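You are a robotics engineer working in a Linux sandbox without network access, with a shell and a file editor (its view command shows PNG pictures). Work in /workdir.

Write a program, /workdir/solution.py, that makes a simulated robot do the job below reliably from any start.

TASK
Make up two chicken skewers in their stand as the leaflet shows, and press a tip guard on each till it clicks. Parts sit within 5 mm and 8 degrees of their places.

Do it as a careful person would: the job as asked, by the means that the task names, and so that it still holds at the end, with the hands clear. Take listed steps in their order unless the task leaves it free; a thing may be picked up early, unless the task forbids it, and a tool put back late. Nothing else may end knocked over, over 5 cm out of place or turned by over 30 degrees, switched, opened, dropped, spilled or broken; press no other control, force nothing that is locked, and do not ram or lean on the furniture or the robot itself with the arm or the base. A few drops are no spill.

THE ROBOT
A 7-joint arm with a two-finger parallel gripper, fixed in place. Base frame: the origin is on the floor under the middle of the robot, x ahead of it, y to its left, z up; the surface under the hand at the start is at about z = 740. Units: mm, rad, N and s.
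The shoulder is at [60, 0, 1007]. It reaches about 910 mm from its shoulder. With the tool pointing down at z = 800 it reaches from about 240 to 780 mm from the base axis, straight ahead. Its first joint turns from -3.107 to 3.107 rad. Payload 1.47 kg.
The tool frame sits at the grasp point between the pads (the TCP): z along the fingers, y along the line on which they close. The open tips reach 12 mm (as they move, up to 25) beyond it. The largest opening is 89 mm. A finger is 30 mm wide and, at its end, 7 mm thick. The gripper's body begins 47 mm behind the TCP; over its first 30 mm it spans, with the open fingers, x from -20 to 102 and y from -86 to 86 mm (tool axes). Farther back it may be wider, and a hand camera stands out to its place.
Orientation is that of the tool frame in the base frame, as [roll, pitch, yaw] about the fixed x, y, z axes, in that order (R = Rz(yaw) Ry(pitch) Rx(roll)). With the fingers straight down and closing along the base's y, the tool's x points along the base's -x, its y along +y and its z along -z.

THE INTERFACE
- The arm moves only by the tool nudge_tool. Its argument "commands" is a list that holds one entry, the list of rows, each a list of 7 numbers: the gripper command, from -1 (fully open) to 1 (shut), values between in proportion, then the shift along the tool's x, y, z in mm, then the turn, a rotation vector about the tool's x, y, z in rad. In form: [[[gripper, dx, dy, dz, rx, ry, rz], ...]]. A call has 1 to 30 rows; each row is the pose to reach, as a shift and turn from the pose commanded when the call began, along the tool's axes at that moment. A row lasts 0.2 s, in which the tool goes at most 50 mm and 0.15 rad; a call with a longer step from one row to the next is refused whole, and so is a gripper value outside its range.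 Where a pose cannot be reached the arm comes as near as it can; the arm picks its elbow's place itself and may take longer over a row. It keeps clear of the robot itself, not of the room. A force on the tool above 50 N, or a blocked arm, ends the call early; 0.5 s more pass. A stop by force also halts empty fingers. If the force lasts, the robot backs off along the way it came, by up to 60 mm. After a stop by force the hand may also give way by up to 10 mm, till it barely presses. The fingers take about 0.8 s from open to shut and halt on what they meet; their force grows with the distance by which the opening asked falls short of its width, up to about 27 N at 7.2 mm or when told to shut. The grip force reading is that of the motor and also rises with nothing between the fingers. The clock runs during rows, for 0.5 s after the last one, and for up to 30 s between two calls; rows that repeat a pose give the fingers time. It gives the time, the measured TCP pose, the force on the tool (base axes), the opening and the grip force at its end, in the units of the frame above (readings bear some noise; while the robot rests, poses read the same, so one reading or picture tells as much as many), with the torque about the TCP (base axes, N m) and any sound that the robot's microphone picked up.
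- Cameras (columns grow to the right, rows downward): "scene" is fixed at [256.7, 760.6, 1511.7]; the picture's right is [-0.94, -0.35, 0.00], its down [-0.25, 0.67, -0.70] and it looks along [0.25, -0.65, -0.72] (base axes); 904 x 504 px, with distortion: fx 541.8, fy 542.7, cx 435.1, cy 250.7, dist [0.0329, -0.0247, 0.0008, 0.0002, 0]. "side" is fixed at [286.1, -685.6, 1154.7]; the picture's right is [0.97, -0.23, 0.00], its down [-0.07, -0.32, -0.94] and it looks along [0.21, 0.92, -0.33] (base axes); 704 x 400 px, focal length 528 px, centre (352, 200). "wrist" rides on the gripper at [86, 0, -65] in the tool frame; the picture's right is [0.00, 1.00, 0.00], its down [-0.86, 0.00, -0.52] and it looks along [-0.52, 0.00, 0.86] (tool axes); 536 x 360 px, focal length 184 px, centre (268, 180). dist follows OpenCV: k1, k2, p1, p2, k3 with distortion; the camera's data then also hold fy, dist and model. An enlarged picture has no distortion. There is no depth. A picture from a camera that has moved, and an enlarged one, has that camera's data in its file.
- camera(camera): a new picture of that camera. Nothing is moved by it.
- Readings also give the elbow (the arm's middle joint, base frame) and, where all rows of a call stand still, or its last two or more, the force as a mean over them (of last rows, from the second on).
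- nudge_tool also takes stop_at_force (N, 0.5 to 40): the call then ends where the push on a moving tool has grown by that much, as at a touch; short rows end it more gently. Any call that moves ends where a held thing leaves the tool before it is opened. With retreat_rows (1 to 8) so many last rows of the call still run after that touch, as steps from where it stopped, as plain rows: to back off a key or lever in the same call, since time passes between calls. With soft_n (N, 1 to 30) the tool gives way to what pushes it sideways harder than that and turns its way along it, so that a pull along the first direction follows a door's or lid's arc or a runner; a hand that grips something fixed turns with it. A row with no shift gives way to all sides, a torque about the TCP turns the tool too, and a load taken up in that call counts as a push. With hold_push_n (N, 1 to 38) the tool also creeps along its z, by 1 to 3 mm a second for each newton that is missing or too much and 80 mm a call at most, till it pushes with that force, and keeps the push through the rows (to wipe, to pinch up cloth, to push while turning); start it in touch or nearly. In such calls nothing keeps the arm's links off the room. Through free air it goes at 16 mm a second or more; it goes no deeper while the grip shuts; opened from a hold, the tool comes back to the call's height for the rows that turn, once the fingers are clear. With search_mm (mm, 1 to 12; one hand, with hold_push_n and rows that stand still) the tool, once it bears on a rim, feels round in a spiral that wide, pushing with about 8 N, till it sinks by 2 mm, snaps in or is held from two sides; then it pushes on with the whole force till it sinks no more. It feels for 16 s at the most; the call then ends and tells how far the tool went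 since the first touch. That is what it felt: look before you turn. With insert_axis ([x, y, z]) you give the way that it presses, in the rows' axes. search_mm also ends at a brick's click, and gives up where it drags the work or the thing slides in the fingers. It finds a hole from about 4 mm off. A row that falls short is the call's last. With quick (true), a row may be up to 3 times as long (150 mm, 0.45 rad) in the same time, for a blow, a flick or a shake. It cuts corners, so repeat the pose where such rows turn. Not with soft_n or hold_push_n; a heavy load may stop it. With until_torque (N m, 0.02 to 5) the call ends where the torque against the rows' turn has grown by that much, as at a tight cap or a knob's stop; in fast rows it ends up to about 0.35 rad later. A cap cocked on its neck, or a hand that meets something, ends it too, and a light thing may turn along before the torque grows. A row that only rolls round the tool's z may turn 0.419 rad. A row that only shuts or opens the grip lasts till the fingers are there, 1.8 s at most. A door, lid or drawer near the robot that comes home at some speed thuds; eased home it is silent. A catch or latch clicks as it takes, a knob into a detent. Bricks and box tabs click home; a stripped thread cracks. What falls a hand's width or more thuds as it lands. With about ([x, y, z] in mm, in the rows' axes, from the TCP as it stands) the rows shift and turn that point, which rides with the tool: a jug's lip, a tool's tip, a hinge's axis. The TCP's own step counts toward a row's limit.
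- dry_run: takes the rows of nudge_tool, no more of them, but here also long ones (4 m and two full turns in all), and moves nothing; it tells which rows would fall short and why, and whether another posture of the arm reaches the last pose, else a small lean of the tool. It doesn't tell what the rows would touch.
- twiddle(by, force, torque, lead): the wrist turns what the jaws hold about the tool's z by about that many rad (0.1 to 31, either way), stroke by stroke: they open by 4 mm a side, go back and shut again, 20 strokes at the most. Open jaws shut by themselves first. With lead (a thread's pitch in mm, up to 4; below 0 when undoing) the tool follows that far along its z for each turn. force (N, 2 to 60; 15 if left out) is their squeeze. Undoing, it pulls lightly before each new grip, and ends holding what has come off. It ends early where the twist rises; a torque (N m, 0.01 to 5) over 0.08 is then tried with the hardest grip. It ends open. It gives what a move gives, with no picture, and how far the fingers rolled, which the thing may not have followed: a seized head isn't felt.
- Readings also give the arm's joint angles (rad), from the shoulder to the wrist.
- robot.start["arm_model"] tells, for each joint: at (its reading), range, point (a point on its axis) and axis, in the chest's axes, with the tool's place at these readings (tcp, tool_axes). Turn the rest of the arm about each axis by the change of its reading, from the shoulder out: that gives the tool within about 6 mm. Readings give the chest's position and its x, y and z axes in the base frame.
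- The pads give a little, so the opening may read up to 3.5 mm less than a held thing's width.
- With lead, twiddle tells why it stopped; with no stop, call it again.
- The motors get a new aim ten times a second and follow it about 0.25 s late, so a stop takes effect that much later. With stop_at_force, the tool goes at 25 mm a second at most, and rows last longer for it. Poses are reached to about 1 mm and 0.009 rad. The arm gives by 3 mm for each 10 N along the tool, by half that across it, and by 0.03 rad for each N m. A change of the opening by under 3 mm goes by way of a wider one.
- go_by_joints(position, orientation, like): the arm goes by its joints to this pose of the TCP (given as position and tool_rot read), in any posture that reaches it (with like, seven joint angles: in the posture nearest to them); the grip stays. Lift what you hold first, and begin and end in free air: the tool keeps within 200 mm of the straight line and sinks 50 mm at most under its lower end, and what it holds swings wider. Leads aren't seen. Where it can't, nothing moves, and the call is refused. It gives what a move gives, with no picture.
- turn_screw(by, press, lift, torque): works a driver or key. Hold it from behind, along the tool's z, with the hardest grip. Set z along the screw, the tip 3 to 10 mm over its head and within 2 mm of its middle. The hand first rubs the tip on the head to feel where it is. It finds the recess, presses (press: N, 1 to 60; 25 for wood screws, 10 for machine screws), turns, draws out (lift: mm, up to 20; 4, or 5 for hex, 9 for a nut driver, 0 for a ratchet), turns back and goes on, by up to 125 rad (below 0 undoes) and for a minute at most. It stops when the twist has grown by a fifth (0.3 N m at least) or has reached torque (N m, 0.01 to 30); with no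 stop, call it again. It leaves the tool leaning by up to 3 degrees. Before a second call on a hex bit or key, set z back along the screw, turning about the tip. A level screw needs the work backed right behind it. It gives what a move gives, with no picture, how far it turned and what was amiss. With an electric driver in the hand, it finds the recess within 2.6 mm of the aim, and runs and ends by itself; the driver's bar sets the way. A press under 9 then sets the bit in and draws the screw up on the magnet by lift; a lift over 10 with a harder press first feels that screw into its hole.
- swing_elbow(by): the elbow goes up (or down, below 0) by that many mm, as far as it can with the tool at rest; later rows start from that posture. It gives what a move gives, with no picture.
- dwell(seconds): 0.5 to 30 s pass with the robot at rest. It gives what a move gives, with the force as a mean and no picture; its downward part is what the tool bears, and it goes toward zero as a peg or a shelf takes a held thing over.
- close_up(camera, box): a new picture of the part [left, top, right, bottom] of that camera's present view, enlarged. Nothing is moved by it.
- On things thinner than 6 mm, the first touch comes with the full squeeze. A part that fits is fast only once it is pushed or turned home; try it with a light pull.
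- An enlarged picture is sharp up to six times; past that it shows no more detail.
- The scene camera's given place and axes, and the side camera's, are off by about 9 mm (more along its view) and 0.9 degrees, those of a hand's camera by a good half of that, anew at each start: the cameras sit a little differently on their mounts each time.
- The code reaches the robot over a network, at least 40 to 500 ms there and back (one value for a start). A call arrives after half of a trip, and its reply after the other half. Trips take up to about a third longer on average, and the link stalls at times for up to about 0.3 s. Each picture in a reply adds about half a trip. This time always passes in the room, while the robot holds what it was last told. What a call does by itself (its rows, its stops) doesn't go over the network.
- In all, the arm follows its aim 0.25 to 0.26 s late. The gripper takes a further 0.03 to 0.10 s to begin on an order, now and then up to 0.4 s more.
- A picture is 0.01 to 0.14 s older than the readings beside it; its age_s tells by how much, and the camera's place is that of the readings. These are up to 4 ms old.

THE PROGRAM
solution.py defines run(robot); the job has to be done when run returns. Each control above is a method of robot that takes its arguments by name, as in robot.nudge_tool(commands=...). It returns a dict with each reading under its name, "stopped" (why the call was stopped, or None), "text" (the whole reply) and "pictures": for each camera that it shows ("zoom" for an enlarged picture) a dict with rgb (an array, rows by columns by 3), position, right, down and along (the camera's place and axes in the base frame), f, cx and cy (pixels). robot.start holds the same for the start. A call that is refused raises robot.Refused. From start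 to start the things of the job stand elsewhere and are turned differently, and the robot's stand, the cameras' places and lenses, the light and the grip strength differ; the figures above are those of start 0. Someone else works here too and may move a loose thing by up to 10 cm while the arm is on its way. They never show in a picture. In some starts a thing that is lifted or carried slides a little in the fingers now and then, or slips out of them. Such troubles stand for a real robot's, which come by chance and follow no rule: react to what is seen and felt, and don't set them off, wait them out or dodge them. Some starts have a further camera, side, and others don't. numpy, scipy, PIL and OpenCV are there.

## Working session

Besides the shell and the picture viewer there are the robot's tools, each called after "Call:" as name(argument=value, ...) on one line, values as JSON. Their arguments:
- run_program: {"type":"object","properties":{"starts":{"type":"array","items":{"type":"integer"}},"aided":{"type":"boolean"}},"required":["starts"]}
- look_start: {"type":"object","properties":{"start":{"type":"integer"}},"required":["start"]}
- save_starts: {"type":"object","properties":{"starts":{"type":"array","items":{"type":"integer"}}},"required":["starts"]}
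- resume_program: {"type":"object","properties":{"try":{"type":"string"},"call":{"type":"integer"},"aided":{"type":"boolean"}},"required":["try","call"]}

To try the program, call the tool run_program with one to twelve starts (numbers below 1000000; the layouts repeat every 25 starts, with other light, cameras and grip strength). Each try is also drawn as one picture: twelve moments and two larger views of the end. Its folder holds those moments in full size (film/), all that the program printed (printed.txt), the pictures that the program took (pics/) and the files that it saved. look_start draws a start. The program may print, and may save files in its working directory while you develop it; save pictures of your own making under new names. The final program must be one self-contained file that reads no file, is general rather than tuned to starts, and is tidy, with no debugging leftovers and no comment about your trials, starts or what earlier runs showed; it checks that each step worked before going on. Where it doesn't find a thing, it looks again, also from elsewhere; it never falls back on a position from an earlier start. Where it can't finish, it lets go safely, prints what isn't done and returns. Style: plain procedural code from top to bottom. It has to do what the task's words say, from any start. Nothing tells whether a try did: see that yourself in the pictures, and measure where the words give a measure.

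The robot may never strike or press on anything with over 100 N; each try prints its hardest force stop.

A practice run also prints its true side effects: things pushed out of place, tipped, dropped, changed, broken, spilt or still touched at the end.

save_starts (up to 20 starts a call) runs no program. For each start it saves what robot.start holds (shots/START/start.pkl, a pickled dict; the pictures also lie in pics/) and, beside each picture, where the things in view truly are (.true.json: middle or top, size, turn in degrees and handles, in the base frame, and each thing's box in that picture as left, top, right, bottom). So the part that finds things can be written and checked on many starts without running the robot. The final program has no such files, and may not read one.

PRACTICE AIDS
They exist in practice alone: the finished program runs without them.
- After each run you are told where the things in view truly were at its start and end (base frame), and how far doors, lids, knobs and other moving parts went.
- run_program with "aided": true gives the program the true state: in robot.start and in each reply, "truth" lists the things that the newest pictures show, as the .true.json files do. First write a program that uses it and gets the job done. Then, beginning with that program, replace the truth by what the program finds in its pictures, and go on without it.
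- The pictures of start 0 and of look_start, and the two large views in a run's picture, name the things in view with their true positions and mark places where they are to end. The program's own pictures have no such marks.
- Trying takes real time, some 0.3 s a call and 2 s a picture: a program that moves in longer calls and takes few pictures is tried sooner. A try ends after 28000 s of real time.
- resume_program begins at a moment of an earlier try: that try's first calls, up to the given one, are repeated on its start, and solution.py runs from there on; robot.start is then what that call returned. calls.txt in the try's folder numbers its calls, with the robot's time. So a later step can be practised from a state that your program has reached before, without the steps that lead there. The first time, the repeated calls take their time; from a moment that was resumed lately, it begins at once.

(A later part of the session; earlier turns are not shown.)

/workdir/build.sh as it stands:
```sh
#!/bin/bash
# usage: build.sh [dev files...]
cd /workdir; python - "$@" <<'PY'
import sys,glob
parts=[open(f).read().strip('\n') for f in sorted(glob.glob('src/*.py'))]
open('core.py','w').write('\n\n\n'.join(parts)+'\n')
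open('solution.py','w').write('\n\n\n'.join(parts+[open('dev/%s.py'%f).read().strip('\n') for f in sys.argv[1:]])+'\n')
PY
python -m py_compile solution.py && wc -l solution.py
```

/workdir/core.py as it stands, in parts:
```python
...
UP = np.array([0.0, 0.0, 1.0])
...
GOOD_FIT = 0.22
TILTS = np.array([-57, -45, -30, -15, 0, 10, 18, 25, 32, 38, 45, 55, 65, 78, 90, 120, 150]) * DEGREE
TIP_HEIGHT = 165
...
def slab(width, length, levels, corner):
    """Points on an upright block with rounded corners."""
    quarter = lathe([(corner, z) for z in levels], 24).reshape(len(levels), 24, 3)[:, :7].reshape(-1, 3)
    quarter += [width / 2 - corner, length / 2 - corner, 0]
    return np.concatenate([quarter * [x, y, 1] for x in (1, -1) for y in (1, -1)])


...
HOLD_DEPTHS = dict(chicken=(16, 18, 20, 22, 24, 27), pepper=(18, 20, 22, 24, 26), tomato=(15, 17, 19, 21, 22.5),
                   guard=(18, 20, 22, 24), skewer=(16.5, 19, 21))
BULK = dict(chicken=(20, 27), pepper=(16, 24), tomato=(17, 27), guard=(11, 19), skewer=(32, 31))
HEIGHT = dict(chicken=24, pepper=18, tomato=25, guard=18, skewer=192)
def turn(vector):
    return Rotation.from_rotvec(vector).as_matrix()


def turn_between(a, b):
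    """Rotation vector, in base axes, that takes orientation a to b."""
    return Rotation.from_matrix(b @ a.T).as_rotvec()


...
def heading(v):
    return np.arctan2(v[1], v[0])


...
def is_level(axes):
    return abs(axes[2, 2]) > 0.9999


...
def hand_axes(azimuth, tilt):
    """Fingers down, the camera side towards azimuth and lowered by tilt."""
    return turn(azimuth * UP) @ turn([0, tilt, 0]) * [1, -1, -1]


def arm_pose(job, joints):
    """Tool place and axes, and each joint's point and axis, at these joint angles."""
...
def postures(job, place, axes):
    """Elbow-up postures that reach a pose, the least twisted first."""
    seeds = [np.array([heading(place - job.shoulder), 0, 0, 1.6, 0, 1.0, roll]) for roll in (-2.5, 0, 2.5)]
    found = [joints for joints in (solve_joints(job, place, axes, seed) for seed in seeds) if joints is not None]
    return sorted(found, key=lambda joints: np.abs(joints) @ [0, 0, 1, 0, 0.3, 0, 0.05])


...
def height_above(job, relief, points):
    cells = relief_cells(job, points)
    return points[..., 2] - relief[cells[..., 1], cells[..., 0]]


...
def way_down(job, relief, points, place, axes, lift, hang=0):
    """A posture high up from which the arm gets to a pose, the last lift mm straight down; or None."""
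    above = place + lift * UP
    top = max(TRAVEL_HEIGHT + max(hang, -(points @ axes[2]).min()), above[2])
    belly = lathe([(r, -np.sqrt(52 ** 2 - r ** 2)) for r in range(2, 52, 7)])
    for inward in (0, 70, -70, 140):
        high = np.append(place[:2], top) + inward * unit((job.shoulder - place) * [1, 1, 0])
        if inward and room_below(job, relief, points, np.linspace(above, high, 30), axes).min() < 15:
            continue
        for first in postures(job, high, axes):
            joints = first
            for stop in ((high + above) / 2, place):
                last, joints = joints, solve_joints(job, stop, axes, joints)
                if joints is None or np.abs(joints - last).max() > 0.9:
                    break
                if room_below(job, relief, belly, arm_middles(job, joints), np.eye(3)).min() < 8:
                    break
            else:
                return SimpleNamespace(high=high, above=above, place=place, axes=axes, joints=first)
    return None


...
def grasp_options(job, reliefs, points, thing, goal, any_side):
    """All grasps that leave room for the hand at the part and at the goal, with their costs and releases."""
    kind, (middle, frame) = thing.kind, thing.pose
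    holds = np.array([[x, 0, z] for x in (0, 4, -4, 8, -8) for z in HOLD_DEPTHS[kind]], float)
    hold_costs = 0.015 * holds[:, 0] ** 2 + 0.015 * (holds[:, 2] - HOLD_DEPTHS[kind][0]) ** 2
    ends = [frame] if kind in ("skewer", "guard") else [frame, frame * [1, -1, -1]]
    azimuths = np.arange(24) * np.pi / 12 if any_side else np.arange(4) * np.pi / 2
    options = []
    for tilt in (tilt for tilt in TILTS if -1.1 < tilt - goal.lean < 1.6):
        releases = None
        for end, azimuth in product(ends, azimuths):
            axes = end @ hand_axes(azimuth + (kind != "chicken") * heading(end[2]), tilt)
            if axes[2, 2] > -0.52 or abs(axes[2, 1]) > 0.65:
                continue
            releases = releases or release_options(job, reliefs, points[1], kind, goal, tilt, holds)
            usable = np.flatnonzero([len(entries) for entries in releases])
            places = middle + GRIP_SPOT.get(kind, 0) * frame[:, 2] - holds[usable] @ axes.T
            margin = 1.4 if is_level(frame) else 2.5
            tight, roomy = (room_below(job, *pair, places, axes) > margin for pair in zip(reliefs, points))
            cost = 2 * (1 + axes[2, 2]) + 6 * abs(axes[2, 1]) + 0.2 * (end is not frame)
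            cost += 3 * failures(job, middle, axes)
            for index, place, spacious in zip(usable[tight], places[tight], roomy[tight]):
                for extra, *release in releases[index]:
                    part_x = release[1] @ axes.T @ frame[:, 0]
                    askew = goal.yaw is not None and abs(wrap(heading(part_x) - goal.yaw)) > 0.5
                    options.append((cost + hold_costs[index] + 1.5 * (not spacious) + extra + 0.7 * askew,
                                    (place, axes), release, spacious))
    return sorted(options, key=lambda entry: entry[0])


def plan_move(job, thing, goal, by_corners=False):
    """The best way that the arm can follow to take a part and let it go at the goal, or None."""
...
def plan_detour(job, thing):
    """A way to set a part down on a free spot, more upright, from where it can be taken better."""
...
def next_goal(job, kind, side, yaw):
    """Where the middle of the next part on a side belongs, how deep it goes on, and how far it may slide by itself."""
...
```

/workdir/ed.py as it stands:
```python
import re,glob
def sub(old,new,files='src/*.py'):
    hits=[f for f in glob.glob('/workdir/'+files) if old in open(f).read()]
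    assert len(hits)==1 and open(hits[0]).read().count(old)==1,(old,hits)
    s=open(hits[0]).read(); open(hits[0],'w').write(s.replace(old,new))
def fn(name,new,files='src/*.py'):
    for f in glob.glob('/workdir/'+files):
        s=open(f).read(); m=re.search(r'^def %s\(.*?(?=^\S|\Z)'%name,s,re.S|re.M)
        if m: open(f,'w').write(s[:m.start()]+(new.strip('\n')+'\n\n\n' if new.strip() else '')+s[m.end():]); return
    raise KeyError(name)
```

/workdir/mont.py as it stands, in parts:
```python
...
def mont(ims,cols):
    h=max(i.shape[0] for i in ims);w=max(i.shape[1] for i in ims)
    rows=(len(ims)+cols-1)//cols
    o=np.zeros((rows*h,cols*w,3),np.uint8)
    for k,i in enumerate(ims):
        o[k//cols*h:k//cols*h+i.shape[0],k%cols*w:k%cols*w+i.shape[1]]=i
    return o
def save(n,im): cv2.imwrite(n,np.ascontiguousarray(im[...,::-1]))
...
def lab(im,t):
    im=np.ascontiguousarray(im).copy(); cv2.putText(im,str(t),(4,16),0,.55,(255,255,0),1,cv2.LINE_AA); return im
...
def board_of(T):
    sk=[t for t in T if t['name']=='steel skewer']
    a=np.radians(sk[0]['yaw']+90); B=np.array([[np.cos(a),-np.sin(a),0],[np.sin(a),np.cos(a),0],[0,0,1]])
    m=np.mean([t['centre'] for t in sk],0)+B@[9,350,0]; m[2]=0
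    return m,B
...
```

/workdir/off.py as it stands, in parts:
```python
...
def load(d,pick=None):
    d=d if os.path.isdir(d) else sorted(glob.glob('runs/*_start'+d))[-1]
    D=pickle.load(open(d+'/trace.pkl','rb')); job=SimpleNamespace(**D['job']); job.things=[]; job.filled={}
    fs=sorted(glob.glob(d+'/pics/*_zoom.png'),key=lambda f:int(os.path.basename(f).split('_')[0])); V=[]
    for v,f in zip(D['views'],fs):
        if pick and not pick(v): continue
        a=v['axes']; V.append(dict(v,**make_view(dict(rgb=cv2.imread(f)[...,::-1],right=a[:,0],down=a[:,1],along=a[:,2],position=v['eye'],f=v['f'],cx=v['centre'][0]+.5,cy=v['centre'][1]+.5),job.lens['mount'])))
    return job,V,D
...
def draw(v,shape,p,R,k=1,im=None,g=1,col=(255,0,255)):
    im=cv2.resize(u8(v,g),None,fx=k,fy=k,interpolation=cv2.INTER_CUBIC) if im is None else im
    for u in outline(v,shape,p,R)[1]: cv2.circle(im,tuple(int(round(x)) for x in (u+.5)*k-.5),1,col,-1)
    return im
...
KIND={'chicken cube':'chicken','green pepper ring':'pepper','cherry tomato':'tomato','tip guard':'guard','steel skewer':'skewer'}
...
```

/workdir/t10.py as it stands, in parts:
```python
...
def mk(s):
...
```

```bash
cd /workdir && sed -i 's/tries>1/tries>2/' rep.py && grep -nE "^(plan|pose|survey|NEWPLACE)" runs/020_start103/trace.txt | tail -22 | cut -c1-330; echo; grep -nE "^(plan|pose|survey|NEWPLACE)" runs/020_start114/trace.txt | grep -B3 -A3 -E "pepper" | cut -c1-300 | head -50
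```

```text
390:pose chicken [147, 148, 149] [540.34 192.59 765.97] tilt0 q0.63 TRUTH chicken d[0.7 0.4 0. ] yaw-150 tilt0
391:plan chicken [540.34 192.59 765.97] cost0.0 hold [-0.  0. 16.] tilt-0 az 120->-35 open 43.1 goal [271.71 533.93 921.97]
418:NEWPLACE ('chicken cube', 271.0, 535.0, 922.0) 55.0 0
422:survey ch1.08 gu0.97 gu0.74 gu0.50
423:pose chicken [169, 170, 171] [451.55 349.07 769.97] tilt0 q0.68 TRUTH chicken d[ 0.5 -0.1  0. ] yaw30 tilt0
424:plan chicken [451.55 349.07 769.97] cost0.1 hold [-0.  0. 16.] tilt-0 az 121->-180 open 43.1 goal [335.42 470.36 921.97]
451:NEWPLACE ('chicken cube', 336.0, 470.0, 922.0) 90.0 0
455:pose guard [179, 180, 181] [146.43 405.06 748.97] tilt0 q0.50 TRUTH guard d[-0.4 -0.1  0. ] yaw21 tilt0
456:plan NONE guard [146.43 405.06 748.97]
457:pose guard [183, 184, 185] [593.21 348.46 762.97] tilt0 q0.68 TRUTH guard d[-0.2  0.5  0. ] yaw-144 tilt0
458:plan guard [593.21 348.46 762.97] cost0.2 hold [ 0. -0. 18.] tilt-0 az 40->-30 open 29.1 goal [271.71 533.93 950.97]
486:NEWPLACE ('tip guard', 272.0, 534.0, 951.0) 146.0 0
490:pose guard [193, 194, 195] [146.51 405.03 748.97] tilt0 q0.47 TRUTH guard d[-0.5 -0.   0. ] yaw21 tilt0
491:plan NONE guard [146.51 405.03 748.97]
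492:plan NONE guard [146.51 405.03 748.97]
493:plan NONE guard [146.51 405.03 748.97]
494:plan NONE guard [146.51 405.03 748.97]
495:survey gu1.00 gu0.57 gu0.54 gu0.52 gu0.50
496:pose guard [210, 211, 212] [146.35 405.17 748.97] tilt0 q0.53 TRUTH guard d[-0.3 -0.2  0. ] yaw21 tilt0
497:plan guard [146.35 405.17 748.97] cost4.1 hold [-8.  0. 24.] tilt-57 az 44->150 open 23.1 goal [335.42 470.36 950.97]
498:pose guard [215, 216, 217] [542.11 370.26 764.86] tilt32 q0.07 TRUTH guard d[-270.1  163.7  186.1] yaw146 tilt0
528:NEWPLACE ('tip guard', 336.0, 470.0, 951.0) 128.0 0

113:pose chicken [62, 63, 64] [151.42 528.49 766.13] tilt0 q0.69 TRUTH chicken d[-0.4 -0.5 -0.1] yaw86 tilt0
114:plan chicken [151.42 528.49 766.13] cost2.0 hold [ 0.  0. 22.] tilt-30 az -4->170 open 43.1 goal [301.27 506.08 831.13]
141:NEWPLACE ('chicken cube', 300.0, 506.0, 831.0) -100.0 0
145:pose pepper [72, 73, 74] [291.94 339.59 763.13] tilt0 q0.78 TRUTH pepper d[-0.9 -0.6 -0.1] yaw-165 tilt0
146:plan pepper [291.94 339.59 763.13] cost1.1 hold [-4.  0. 24.] tilt-30 az -134->-30 open 39.9 goal [237.61 569.69 852.13]
173:NEWPLACE ('green pepper ring', 237.0, 569.0, 852.0) -58.0 0
177:pose pepper [82, 83, 84] [290.18 258.33 749.13] tilt0 q0.72 TRUTH pepper d[-1.2 -0.3 -0.1] yaw-66 tilt0
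178:plan NONE pepper [290.18 258.33 749.13]
179:plan NONE pepper [290.18 258.33 749.13]
180:plan NONE pepper [290.18 258.33 749.13]
181:plan NONE pepper [290.18 258.33 749.13]
182:survey ch1.01 ch1.00 ch1.00 gu0.99 gu0.73 gu0.68 gu0.57 gu0.50 pe1.00 to1.10 to0.82
183:pose pepper [98, 99, 100] [290.26 258.25 749.13] tilt0 q0.72 TRUTH pepper d[-1.3 -0.2 -0.1] yaw-66 tilt0
184:plan NONE pepper [290.26 258.25 749.13]
185:plan NONE pepper [290.26 258.25 749.13]
186:plan NONE pepper [290.26 258.25 749.13]
187:plan NONE pepper [290.26 258.25 749.13]
188:survey ch1.00 ch1.00 ch0.99 ch0.96 gu1.01 gu0.64 pe1.00 to1.05 to0.93
189:pose pepper [114, 115, 116] [290.26 258.18 749.13] tilt0 q0.70 TRUTH pepper d[-1.3 -0.2 -0.1] yaw-66 tilt0
190:plan pepper [290.26 258.18 749.13] cost5.9 hold [-8.  0. 26.] tilt10 az -132->-30 open 33.9 goal [301.27 506.08 852.13]
217:NEWPLACE ('green pepper ring', 300.0, 504.0, 852.0) 39.0 0
221:pose chicken [124, 125, 126] [167.25 600.16 766.13] tilt0 q0.64 TRUTH chicken d[-1.3 -0.2 -0.1] yaw-142 tilt0
222:plan chicken [167.25 600.16 766.13] cost2.3 hold [ 8.  0. 18.] tilt32 az 128->-175 open 43.1 goal [237.61 569.69 873.13]
249:NEWPLACE ('chicken cube', 236.0, 570.0, 873.0) -85.0 0
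```

```bash
cd /workdir && cat > t22.py <<'E'
from off import *
ims=[]
for d,ns,p in (('runs/020_start103',(179,180,181),[146.43,405.06,748.97]),('runs/020_start114',(82,83,84),[290.18,258.33,749.13])):
    job,V,D=load(d,lambda v:v['n'] in ns)
    m,B=board_of(D['truth0'])
    print((np.array(p)-job.board[0])@job.board[1],'true',(np.array(p)-m)@B, 'board err',(job.board[0]-m)@B, np.degrees(turn_between(B,job.board[1])))
    for t in D['truth0']:
        if t['name'] in KIND: print('   ',t['name'],((np.array(t['centre'])-m)@B).round(0))
    ims+=[lab(draw(v,[(slab(300,880,[0],1),0,4000)],*job.board,g=.8),v['n']) for v in V]
save('v/a.png',mont(ims,3))
E
python t22.py; grep NEWPLACE runs/020_start103/trace.txt runs/020_start114/trace.txt | awk -F, '$4+0<815'
```

```text
[-158.59   44.09   -5.  ] true [-159.97   42.89  748.97] board err [ -1.41  -1.29 753.97] [ 0.    0.   -0.03]
    steel skewer [  -9. -320.  771.]
    chicken cube [-76. -31. 766.]
    green pepper ring [-144. -208.  763.]
    chicken cube [ 92. -14. 766.]
    cherry tomato [-88. -81. 766.]
    chicken cube [-176.  159.  755.]
    steel skewer [  -9. -380.  771.]
    chicken cube [-60.  47. 766.]
    green pepper ring [ 135. -236.  763.]
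    chicken cube [  3. 182. 770.]
    cherry tomato [-136. -114.  766.]
    chicken cube [ 97.  52. 766.]
    tip guard [-160.   43.  749.]
    tip guard [ 116. -313.  763.]
[-161.46 -210.97   -5.  ] true [-162.08 -212.72  749.13] board err [ -0.49  -1.84 754.13] [ 0.    0.   -0.03]
    steel skewer [  -9. -320.  771.]
    chicken cube [ -8. 117. 766.]
    green pepper ring [-104. -156.  763.]
    chicken cube [-44. -91. 766.]
    cherry tomato [110.  78. 766.]
    chicken cube [-126.  249.  766.]
    steel skewer [  -9. -380.  771.]
    chicken cube [-105.  153.  766.]
    green pepper ring [-163. -212.  749.]
    chicken cube [-70.  76. 766.]
    cherry tomato [  -3. -438.  766.]
    chicken cube [102.  22. 766.]
    tip guard [ -98. -462.  749.]
    tip guard [110. -51. 763.]
runs/020_start103/trace.txt:NEWPLACE ('chicken cube', 541.0, 193.0, 766.0) -150.0 0
runs/020_start103/trace.txt:NEWPLACE ('chicken cube', 452.0, 349.0, 770.0) 30.0 0
```

View /workdir/v/a.png

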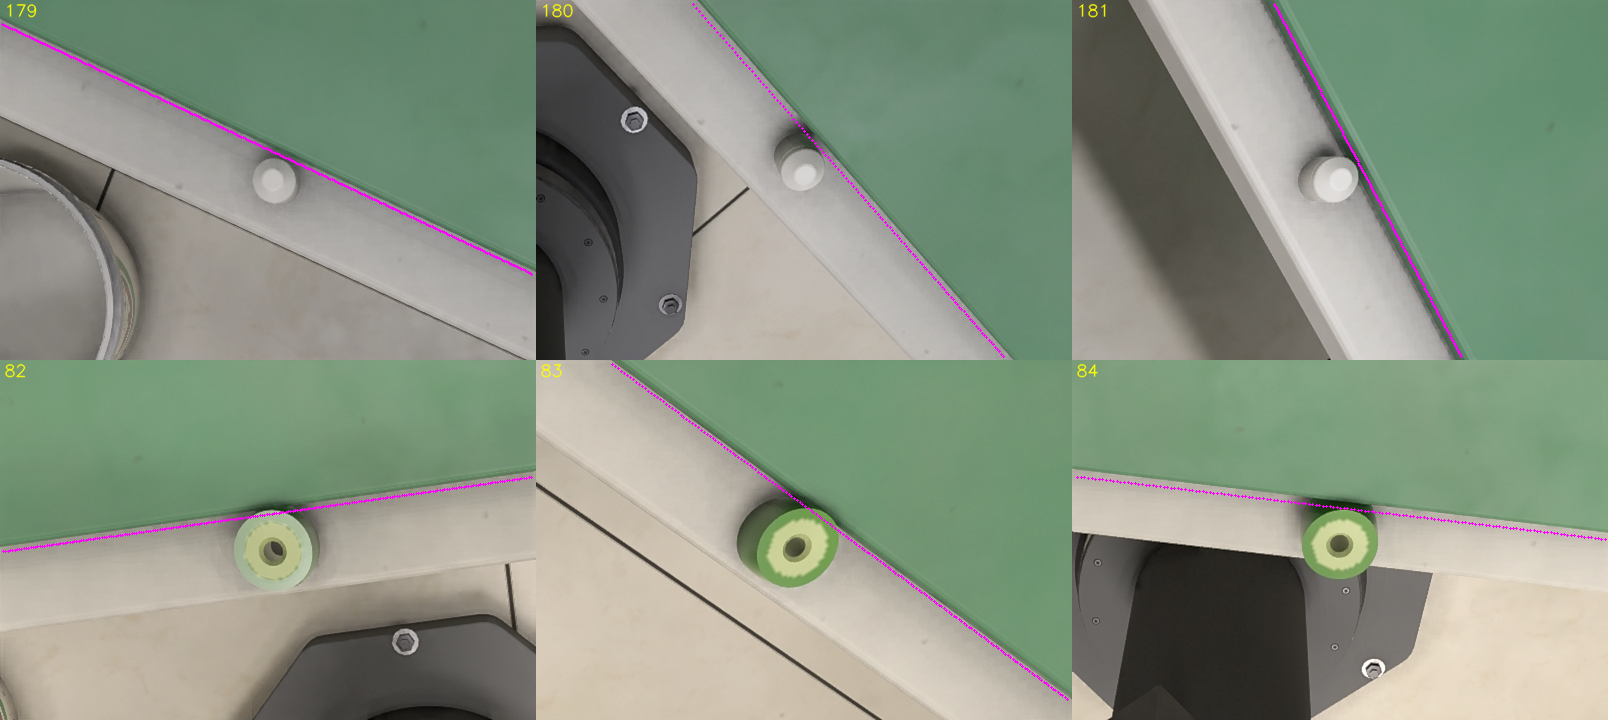

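```bash
cd /workdir && cat t21.py; cat > t23.py <<'E'
from t10 import *
s=int(sys.argv[1]); job=mk(s); job.things=[]; m,B=job.board; rng=np.random.default_rng(s)
RAD=dict(guard=7.5,pepper=13,tomato=14.5,chicken=15)
for k,filled in (('guard',146),('pepper',55),('tomato',97),('chicken',122)):
    job.filled={0:filled,1:filled}; r=RAD[k]-1.2; out=[]
    for name,xy in dict(front=(-150-r,40),front2=(-150-r,-300),side=(-60,440+r),side2=(60,-440-r),back=(150+r,330),back2=(150+r,-200),trayin=(-78+r,250),traycorner=(-78+r+2,250-108+r+2),trayout=(-85-r,250),rest=(-93-6-r,-320),standfront=(20-35-r,0),standend=(20,90+r)).items():
        c=m+B@[*xy,0]; c[2]+=HEIGHT[k]/2-height_above(job,job.ground,c)
        R=B@turn(rng.normal(0,1e-7,3)) if k=='chicken' else turn(rng.uniform(0,6)*UP)@turn(rng.normal(0,1e-7,3))
        th=SimpleNamespace(kind=k,place=c,score=1,pose=(c,R)); job.things=[th]
        p=plan_move(job,th,next_goal(job,k,1,10 if k=='chicken' else None)); d='' 
        if not p: p=plan_detour(job,th); d='D'
        out.append(name+':'+(d+'%.1f%s'%(p.cost,((c-p.take.place)@p.take.axes).round()[[0,2]].astype(int).tolist()) if p else 'NONE').replace(' ',''))
    print(k,*out,flush=True)
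E
(python t23.py 3 & python t23.py 0 > /tmp/o2; wait; cat /tmp/o2)
```

```text
from t10 import *
s=int(sys.argv[1]); kind=sys.argv[2]; filled=int(sys.argv[3])
job=mk(s); job.filled={0:filled,1:filled}; print(sys.argv[1:])
for y in (0,25,45,65,90,110):
    row=''
    for x in (-110,-90,-75,-62,-52,52,62,75,90,110):
        c=job.stand[0]+job.stand[1]@[x,y,0]; c[2]+=HEIGHT[kind]/2-height_above(job,job.ground,c)
        th=SimpleNamespace(kind=kind,place=c,score=1,pose=(c,job.stand[1]@turn(.3*UP))); job.things=[th]
        p=plan_detour(job,th); row+='%5.1f'%p.cost if p else '    X'
    print('%4d'%y,row,flush=True)
guard front:NONE front2:NONE side:NONE side2:NONE back:NONE back2:NONE trayin:2.4[0,24] traycorner:NONE trayout:4.1[-8,24] rest:NONE standfront:0.8[0,24] standend:2.3[0,24]
pepper front:2.8[-8,26] front2:3.0[4,26] side:NONE side2:3.0[4,26] back:NONE back2:NONE trayin:1.1[-4,24] traycorner:3.5[0,26] trayout:1.5[-4,26] rest:3.9[-8,24] standfront:1.1[4,24] standend:1.1[4,24]
tomato front:2.0[-4,23] front2:2.5[-8,15] side:2.7[8,17] side2:2.5[-8,15] back:NONE back2:1.9[8,23] trayin:0.6[0,21] traycorner:0.9[0,22] trayout:1.1[0,23] rest:1.0[-8,15] standfront:0.4[0,19] standend:0.4[0,19]
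chicken front:1.2[-8,16] front2:1.2[-8,16] side:2.1[8,24] side2:1.0[-8,16] back:NONE back2:2.2[8,24] trayin:0.5[0,20] traycorner:1.0[0,24] trayout:1.2[-8,16] rest:1.2[-8,16] standfront:0.5[0,20] standend:0.4[0,20]
guard front:NONE front2:NONE side:NONE side2:NONE back:NONE back2:NONE trayin:2.4[0,24] traycorner:NONE trayout:NONE rest:NONE standfront:0.8[0,24] standend:0.8[0,24]
pepper front:2.4[-8,24] front2:4.1[-8,26] side:NONE side2:3.3[-4,26] back:NONE back2:NONE trayin:1.2[0,26] traycorner:3.5[0,26] trayout:1.5[-4,26] rest:3.9[-8,24] standfront:1.1[4,24] standend:1.1[4,24]
tomato front:1.7[-4,22] front2:2.5[-8,15] side:2.6[8,17] side2:2.5[-8,15] back:NONE back2:3.4[8,23] trayin:0.6[0,21] traycorner:0.9[0,22] trayout:1.1[0,23] rest:2.5[8,15] standfront:0.4[0,19] standend:0.4[0,19]
chicken front:1.2[-8,16] front2:1.2[-8,16] side:1.1[8,18] side2:1.0[-8,16] back:NONE back2:2.2[8,24] trayin:0.5[0,20] traycorner:1.0[0,24] trayout:1.0[0,22] rest:1.2[-8,16] standfront:0.5[0,20] standend:0.4[0,20]
```

```bash
cd /workdir && python - <<'E'
from ed import *
sub('''for x in (0, 4, -4, 8, -8) for z''','''for x in (0, 4, -4, 8, -8, 11.5, -11.5) for z''')
sub('''            axes = end @ hand_axes(azimuth + (kind != "chicken") * heading(end[2]), tilt)
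''','''            axes = end @ hand_axes(azimuth + (kind != "chicken") * heading(zero @ end), tilt)
''')
sub('''    options = []
    for tilt in (tilt for tilt in TILTS''','''    zero = job.board[1][:, 0] if is_level(frame) else UP
    options = []
    for tilt in (tilt for tilt in TILTS''')
sub('78, 90, 120, 150','78, 89.5, 120, 150')
sub('guard=(18, 20, 22, 24)','guard=(18, 20, 22, 24, 26)')
E
./build.sh trace full; (python t23.py 3 & python t23.py 0 > /tmp/o2; wait; cat /tmp/o2); grep -n "" runs/020_start103/trace.txt | sed -n '486,530p' | cut -c1-200
```

```text
1192 solution.py
guard front:3.7[-11,18] front2:3.7[12,18] side:NONE side2:3.7[12,18] back:NONE back2:4.5[11,26] trayin:0.9[0,24] traycorner:1.0[0,26] trayout:3.3[4,26] rest:3.7[12,18] standfront:0.8[0,24] standend:0.8[0,24]
pepper front:2.4[-8,24] front2:3.1[-12,26] side:4.8[11,20] side2:2.7[0,26] back:NONE back2:4.9[12,24] trayin:1.2[0,26] traycorner:3.5[0,26] trayout:1.2[0,26] rest:2.8[-8,26] standfront:1.1[4,24] standend:1.1[4,24]
tomato front:1.0[8,15] front2:1.0[-8,15] side:2.2[11,15] side2:1.0[-8,15] back:4.4[-11,15] back2:1.9[8,23] trayin:0.4[0,19] traycorner:0.9[0,23] trayout:1.0[-8,15] rest:1.0[8,15] standfront:0.3[0,19] standend:0.4[0,19]
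chicken front:1.2[-8,16] front2:1.2[-8,16] side:2.1[8,24] side2:1.0[-8,16] back:4.6[-12,16] back2:2.2[8,24] trayin:0.5[0,20] traycorner:1.0[0,24] trayout:1.2[-8,16] rest:1.2[-8,16] standfront:0.5[0,20] standend:0.4[0,20]
guard front:3.7[12,18] front2:3.7[-11,18] side:NONE side2:3.7[-12,18] back:NONE back2:4.5[12,26] trayin:0.9[0,24] traycorner:1.0[0,26] trayout:3.3[4,26] rest:3.7[11,18] standfront:0.8[0,24] standend:0.8[0,24]
pepper front:2.4[-8,24] front2:3.1[-12,26] side:4.8[11,20] side2:2.7[0,26] back:NONE back2:4.9[11,24] trayin:1.1[-4,24] traycorner:3.5[0,26] trayout:1.2[0,26] rest:2.8[-8,26] standfront:1.1[4,24] standend:1.1[4,24]
tomato front:1.0[8,15] front2:1.0[-8,15] side:1.1[8,17] side2:1.0[-8,15] back:4.4[-12,15] back2:1.9[8,22] trayin:0.4[0,19] traycorner:0.9[0,22] trayout:1.0[-8,15] rest:1.0[-8,15] standfront:0.3[0,19] standend:0.4[0,19]
chicken front:1.2[-8,16] front2:1.2[-8,16] side:1.1[8,18] side2:1.0[-8,16] back:4.6[-12,16] back2:2.2[8,24] trayin:0.5[0,20] traycorner:1.0[0,24] trayout:1.0[0,22] rest:1.2[-8,16] standfront:0.5[0,20] standend:0.4[0,20]
486:NEWPLACE ('tip guard', 272.0, 534.0, 951.0) 146.0 0
487:   best is_seated guard q0.62 [ 0.23 -0.11  0.19]
488:   fit follow_stand q0.20 [ 0.43 -0.35  0.  ]
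489:SEATED guard TRUTH guard d[0.3 0.1 0. ] yaw146 tilt0 stand [303.56 502.15 753.97] [[304.0, 502.0, 771.0]]
490:pose guard [193, 194, 195] [146.51 405.03 748.97] tilt0 q0.47 TRUTH guard d[-0.5 -0.   0. ] yaw21 tilt0
491:plan NONE guard [146.51 405.03 748.97]
492:plan NONE guard [146.51 405.03 748.97]
493:plan NONE guard [146.51 405.03 748.97]
494:plan NONE guard [146.51 405.03 748.97]
495:survey gu1.00 gu0.57 gu0.54 gu0.52 gu0.50
496:pose guard [210, 211, 212] [146.35 405.17 748.97] tilt0 q0.53 TRUTH guard d[-0.3 -0.2  0. ] yaw21 tilt0
497:plan guard [146.35 405.17 748.97] cost4.1 hold [-8.  0. 24.] tilt-57 az 44->150 open 23.1 goal [335.42 470.36 950.97]
498:pose guard [215, 216, 217] [542.11 370.26 764.86] tilt32 q0.07 TRUTH guard d[-270.1  163.7  186.1] yaw146 tilt0
499:  #618 t996 pick_up/set_fingers/glide [405.0, 453.0, 1046.5] F [0.1, 0.6, 0.3] gap 23.5  {'mean force': [0.06, 0.06, 0.15]}
500:  #619 t998 come_above/travel/swing [135.3, 394.1, 1043.8] F [0.5, -0.1, 0.4] gap 23.5  
501:  #620 t1001 pick_up/come_above/glide [134.2, 393.9, 822.3] F [0.0, 0.6, 0.4] gap 23.5  
502:   view 218 ['pick_up'] TRUTH guard d[-0.3 -0.2  0. ] yaw21 tilt0
503:   fit pick_up q0.36 [-0.05  0.06  0.  ]
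504:   fit pick_up q0.44 [-0.85  0.18  0.  ]
505:  #622 t1004 add_part/pick_up/glide [134.8, 394.5, 768.4] F [0.4, -0.2, -0.1] gap 23.5  
506:  #623 t1005 pick_up/set_fingers/glide [134.9, 394.5, 768.4] F [0.3, -0.3, 0.3] gap 15.2  {'mean force': [0.1, -0.02, 0.25]}
507:   view 219 ['see_held'] TRUTH guard d[-0.2 -0.4  0. ] yaw21 tilt1
508:   fit see_held q0.48 [-0.6   0.42 -0.21]
509:   best see_held guard q0.48 [-0.6   0.42 -0.21]
510:held guard [-8.02 -0.72 23.7 ] moved [-0.25 -0.72 -0.01] turned [-0.    0.57 -0.  ]
511:  #625 t1008 pick_up/withdraw/glide [134.5, 393.5, 823.4] F [0.2, -0.3, 0.4] gap 15.2  
512:  #626 t1010 pick_up/withdraw/glide [133.7, 394.2, 1043.4] F [1.0, -1.0, -0.3] gap 15.2  
513:   REFUSED go_by_joints add_part/deliver/come_above/travel/swing {'position': array([ 349.08,  462.48, 1047.  ]), 'like': array([ 0.6 ,  0.44,  0.06,  1.47,  0.87,  1.7 , -2.06]), 'orientation': a
514:  #627 t1013 come_above/travel/swing [252.4, 306.7, 1189.9] F [0.3, 1.0, 0.2] gap 15.2  
515:  #628 t1016 come_above/travel/swing [349.4, 462.1, 1046.7] F [0.2, -0.6, -0.6] gap 15.2  
516:  #629 t1017 deliver/come_above/glide [349.5, 459.8, 1006.6] F [-0.6, 0.2, 0.3] gap 15.2  
517:   view 220 ['see_held'] TRUTH guard d[0.2 1.  0.1] yaw128 tilt0
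518:   fit see_held q0.61 [-0.71  1.17  0.03]
519:   best see_held guard q0.62 [-1.1   1.47 -2.57]
520:held guard [-7.34 -0.06 24.69] moved [0.68 0.66 0.99] turned [ 0.01 -0.23  0.02]
521:  #631 t1019 deliver/slide_home/glide [349.4, 459.6, 986.9] F [0.6, -0.4, 1.3] gap 15.2  
522:  #632 t1021 deliver/slide_home/glide [350.3, 460.9, 972.2] F [-0.2, 0.6, -0.6] gap 15.2  
523:  #633 t1022 deliver/slide_home/glide [350.5, 461.2, 971.0] F [-0.6, -0.3, 1.8] gap 15.2  {'heard': 'snap'}
524:  #634 t1025 deliver/press_guard/glide [349.5, 462.9, 970.1] F [0.4, 0.0, 1.0] gap 15.2 stopped in row 7: the force on the tool changed by as much as was asked; the commanded pos 
525:  #635 t1026 deliver/set_fingers/glide [348.6, 461.9, 969.2] F [0.0, -0.9, -0.3] gap 29.0  {'mean force': [0.06, 0.27, 0.3]}
526:  #636 t1028 deliver/withdraw/glide [348.2, 461.0, 1006.3] F [0.8, 0.1, 0.2] gap 29.0  
527:  #637 t1028 deliver/withdraw/glide [348.4, 461.3, 1047.9] F [-0.1, 0.4, -0.4] gap 29.0  
528:NEWPLACE ('tip guard', 336.0, 470.0, 951.0) 128.0 0
529:   best is_seated guard q0.52 [ 0.23 -0.13  0.56]
530:   fit follow_stand q0.20 [ 0.57 -0.2   0.  ]
```

```bash
cd /workdir && grep -n -B7 -A4 "out of reach" runs/020_start101/trace.txt | cut -c1-330 | head -40; head -5 runs/020_start101/calls.txt | cut -c1-400
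```

```text
116-   best see_held chicken q0.40 [ 0.51  0.13 -0.34]
117-held chicken [ 7.11 -0.3  21.36] moved [-0.64 -0.3  -0.53] turned [-0.01  1.91  0.03]
118-  #160 t262 pick_up/withdraw/glide [115.4, 608.1, 847.4] F [0.5, -0.4, -0.3] gap 28.8  
119-  #161 t264 pick_up/withdraw/glide [115.7, 609.0, 1048.9] F [-0.1, -0.2, 0.2] gap 28.8  
120-   REFUSED go_by_joints add_part/deliver/come_above/travel/swing {'position': array([ 212.44,  507.38, 1050.  ]), 'like': array([ 1.52,  0.56, -0.01,  1.11, -0.5 ,  1.91, -0.9 ]), 'orientation': array([3.14, 0.66, 2.35])} it found no way there; nothing moved
121-  #162 t267 come_above/travel/swing [103.3, 359.4, 1189.0] F [-0.8, -0.9, -0.7] gap 28.8  
122-  #163 t270 come_above/travel/swing [212.4, 507.3, 1049.2] F [-0.2, -0.6, 0.3] gap 28.8  
123:  #164 t272 deliver/come_above/glide [230.3, 565.7, 1019.2] F [-0.1, 0.6, 0.9] gap 28.8  {'out of reach, approached as far as the arm can': 'row 3 (row 3: the arm is stretched; short by 10.0 mm and 0.0 rad)'}
124:  #165 t272 deliver/come_above/glide [230.6, 565.6, 1018.6] F [-0.7, 1.1, -1.0] gap 28.8  {'out of reach, approached as far as the arm can': 'row 1 (row 1: the arm is stretched; short by 4.0 mm and 0.0 rad)'}
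125:  #166 t273 deliver/come_above/glide [230.4, 566.1, 1018.2] F [1.1, -0.4, -0.9] gap 28.8  {'out of reach, approached as far as the arm can': 'row 1 (row 1: the arm is stretched; short by 4.0 mm and 0.0 rad)'}
126-  #167 t275 deliver/come_above/glide [212.8, 507.5, 1050.5] F [0.4, 0.3, -0.4] gap 28.8  
127-   REFUSED go_by_joints add_part/set_down/come_above/travel/swing {'position': array([ 115.16,  608.75, 1049.33]), 'like': array([ 1.43,  0.06, -0.  ,  1.98,  0.51,  0.54,  2.35]), 'orientation': array([ 3.14,  0.66, -1.29])} it found no way there; nothing moved
128-  #168 t278 come_above/travel/swing [99.3, 360.2, 1189.9] F [-0.3, 0.6, -0.7] gap 28.8  
129-  #169 t281 come_above/travel/swing [114.9, 609.0, 1049.4] F [0.7, -0.5, 0.1] gap 28.8  
--
340-   view 129 ['see_held'] TRUTH chicken d[-0.8  0.3 -0.3] yaw172 tilt0
341-   fit see_held q0.65 [-0.58  0.21 -0.55]
342-   best see_held chicken q0.67 [-2.76  0.48 -2.47]
343-held chicken [-0.82 -0.13 22.16] moved [-0.8  -0.13  0.17] turned [ 0.   -2.71 -0.03]
344-  #390 t672 pick_up/withdraw/glide [-25.4, 605.7, 839.1] F [-0.6, -0.9, -0.9] gap 29.0  
345-  #391 t674 pick_up/withdraw/glide [-25.8, 606.8, 1046.3] F [0.8, 0.0, -0.2] gap 29.0  
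346-  #392 t680 come_above/travel/swing [278.4, 449.9, 1050.1] F [0.6, 0.1, -0.5] gap 29.0  
347:  #393 t682 deliver/come_above/glide [299.1, 489.9, 1022.1] F [-0.5, 0.2, -0.3] gap 29.0  {'out of reach, approached as far as the arm can': 'row 3 (row 3: the arm is stretched; short by 28.0 mm and 0.0 rad)'}
348:  #394 t682 deliver/come_above/glide [299.5, 491.0, 1021.0] F [-0.7, 0.4, -0.2] gap 29.0  {'out of reach, approached as far as the arm can': 'row 1 (row 1: the arm is stretched; short by 8.0 mm and 0.0 rad)'}
349:  #395 t683 deliver/come_above/glide [299.8, 491.8, 1019.2] F [0.5, 0.6, 0.3] gap 29.0  {'out of reach, approached as far as the arm can': 'row 1 (row 1: the arm is stretched; short by 3.0 mm and 0.0 rad)'}
350-  #396 t685 deliver/come_above/glide [278.1, 449.7, 1049.4] F [0.2, 0.5, -0.4] gap 29.0  
351-  #397 t691 come_above/travel/swing [-24.5, 606.0, 1047.8] F [-0.1, 0.7, 0.5] gap 29.0  
352-  #398 t693 set_down/come_above/glide [-25.7, 605.9, 840.3] F [0.9, -0.5, 0.4] gap 29.0  
353-  #399 t696 add_part/set_down/glide [-25.0, 605.8, 785.8] F [-0.1, -0.2, 0.0] gap 29.0  
1 4.4 s go_by_joints
2 4.5 s close_up
3 6.1 s go_by_joints
4 6.3 s close_up
5 8.7 s go_by_joints
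```

```bash
cd /workdir && grep -n -B14 "out of reach" runs/020_start107/trace.txt | grep -E "plan|reach|REFUSED" | cut -c1-250; grep -nE "^plan chicken" runs/020_start101/trace.txt; cat > t24.py <<'E'
from off import *
job,V,D=load('runs/020_start101',lambda v:False)
def show(p,R):
    for j in postures(job,np.array(p,float),R):
        _,_,pts,_=arm_pose(job,j); print(j,'wrist dist',np.linalg.norm(pts[5]-job.shoulder),np.linalg.norm(pts[5]-pts[1]),pts[5], 'tcp',np.linalg.norm(p-job.shoulder))
show([230.4,566.1,1018.2],Rotation.from_euler('xyz',[3.14,.66,2.35]).as_matrix())
print(job.arm['range'],job.arm['point'])
E
python t24.py
```

```text
121:  #163 t247 deliver/come_above/glide [230.4, 569.5, 1011.7] F [0.6, 0.6, 0.5] gap 28.9  {'out of reach, approached as far as the arm can': 'row 3 (row 3: the arm is stretched; short by 6.0 mm and 0.0 rad)'}
122:  #164 t248 deliver/come_above/glide [229.0, 570.6, 1009.4] F [-0.3, -0.4, 0.4] gap 28.9  {'out of reach, approached as far as the arm can': 'row 2 (row 2: the arm is stretched; short by 5.0 mm and 0.0 rad)'}
123:  #165 t249 deliver/come_above/glide [228.9, 571.3, 1008.4] F [-0.3, -0.1, -0.7] gap 28.9  {'out of reach, approached as far as the arm can': 'row 2 (row 2: the arm is stretched; short by 5.0 mm and 0.0 rad)'}
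81:plan chicken [304.42 642.61 766.26] cost0.0 hold [ 0. -0. 16.] tilt-0 az 25->120 open 43.1 goal [505.77 228.92 766.26]
105:plan chicken [113.12 615.69 770.26] cost2.4 hold [ 8. -0. 22.] tilt38 az -74->135 open 43.1 goal [237.69 569.29 831.26]
137:plan chicken [ 58.78 521.81 766.26] cost1.3 hold [ 0.  0. 22.] tilt-30 az 131->-45 open 43.1 goal [237.69 569.29 831.26]
169:plan chicken [113.65 615.74 770.26] cost3.6 hold [ 8.  0. 27.] tilt32 az 16->-100 open 43.1 goal [301.21 505.52 831.26]
171:plan chicken [176.71 354.02 754.09] cost2.1 hold [-4.  0. 22.] tilt55 az -140->-10 open 43.1 goal [301.21 505.52 831.26]
201:plan chicken [113.83 616.05 770.26] cost3.6 hold [ 8.  0. 27.] tilt32 az 15->-100 open 43.1 goal [301.21 505.52 831.26]
203:plan chicken [ 57.55 771.93 770.26] cost1.3 hold [-0. -0. 22.] tilt-30 az 129->170 open 43.1 goal [301.21 505.52 831.26]
299:plan chicken [113.78 615.91 770.26] cost1.6 hold [ 0.  0. 22.] tilt-15 az -74->-175 open 43.1 goal [237.69 569.29 873.26]
331:plan chicken [-14.18 604.51 766.26] cost1.0 hold [ 0.  0. 22.] tilt-30 az -8->-140 open 43.1 goal [301.21 505.52 873.26]
359:plan chicken [506.79 228.47 766.26] cost0.8 hold [ 4.  0. 20.] tilt32 az -61->-50 open 43.1 goal [301.21 505.52 873.26]
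462:plan chicken [176.97 354.14 754.23] cost1.6 hold [ 4.  0. 18.] tilt90 az 39->-125 open 43.1 goal [237.69 569.29 922.26]
495:plan chicken [-14.8  604.54 766.26] cost0.0 hold [ 0. -0. 16.] tilt-0 az -98->180 open 43.1 goal [301.21 505.52 922.26]
[[-3.05  3.05]
 [-2.02  2.06]
 [-3.05  3.05]
 [-0.05  3.16]
 [-3.05  3.05]
 [-1.66  3.11]
 [-3.05  3.05]] [[  60.     0.     0. ]
 [  60.     0.     0. ]
 [  14.  -123.5  261.7]
 [  28.3  -78.9  285.3]
 [ 138.6  253.4  258.5]
 [ 138.6  253.4  258.5]
 [ 162.8  325.4  161.4]]
```

```bash
cd /workdir && python - <<'E'
from ed import *
sub('for stop in ((high + above) / 2, place):','for stop in ((high + above) / 2, above, place):')
E
./build.sh trace full; cat plan_all.sh; time bash plan_all.sh $(seq 0 24) 2>&1 | cut -c1-260
```

```text
1192 solution.py
export OMP_NUM_THREADS=1 OPENBLAS_NUM_THREADS=1; echo $@ | xargs -n1 -P2 python t10.py | sort -n | python -c "
import sys
for l in sys.stdin:
    w=l.split(); print(*w[:2],*[x for x in w[2:] if '/' not in x or '!' in x or float(x[1:].split('/')[0])>2.9 or (x[0]!='s' and abs(int(x.split('/')[1][1:]))>38)])"
0 42s p2.6/t-45/f0
1 51s c1.2/t78/f1
2 40s
3 51s c1.2/t-57/f3 c3.9/t10/f0!
4 39s p1.2/t65/f2
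5 59s c4.5/t-57/f0!
6 40s
7 68s NONE('chicken',69.0,58.0,-2)
8 46s
9 38s
10 39s p1.0/t65/f7
11 38s
12 42s
13 44s
14 38s c3.1/t-30/f3! c1.9/t-15/f0!
15 38s
16 37s c0.6/t45/f2 p1.3/t-57/f5
17 41s p2.6/t-45/f0
18 81s c2.0/t-57/f0 DETOUR('chicken',101.0,59.0,12) c2.9/t-45/f0!
19 41s
20 40s
21 39s
22 38s
23 41s
24 42s
real	9m34.320s
user	18m35.436s
sys	0m2.017s
```

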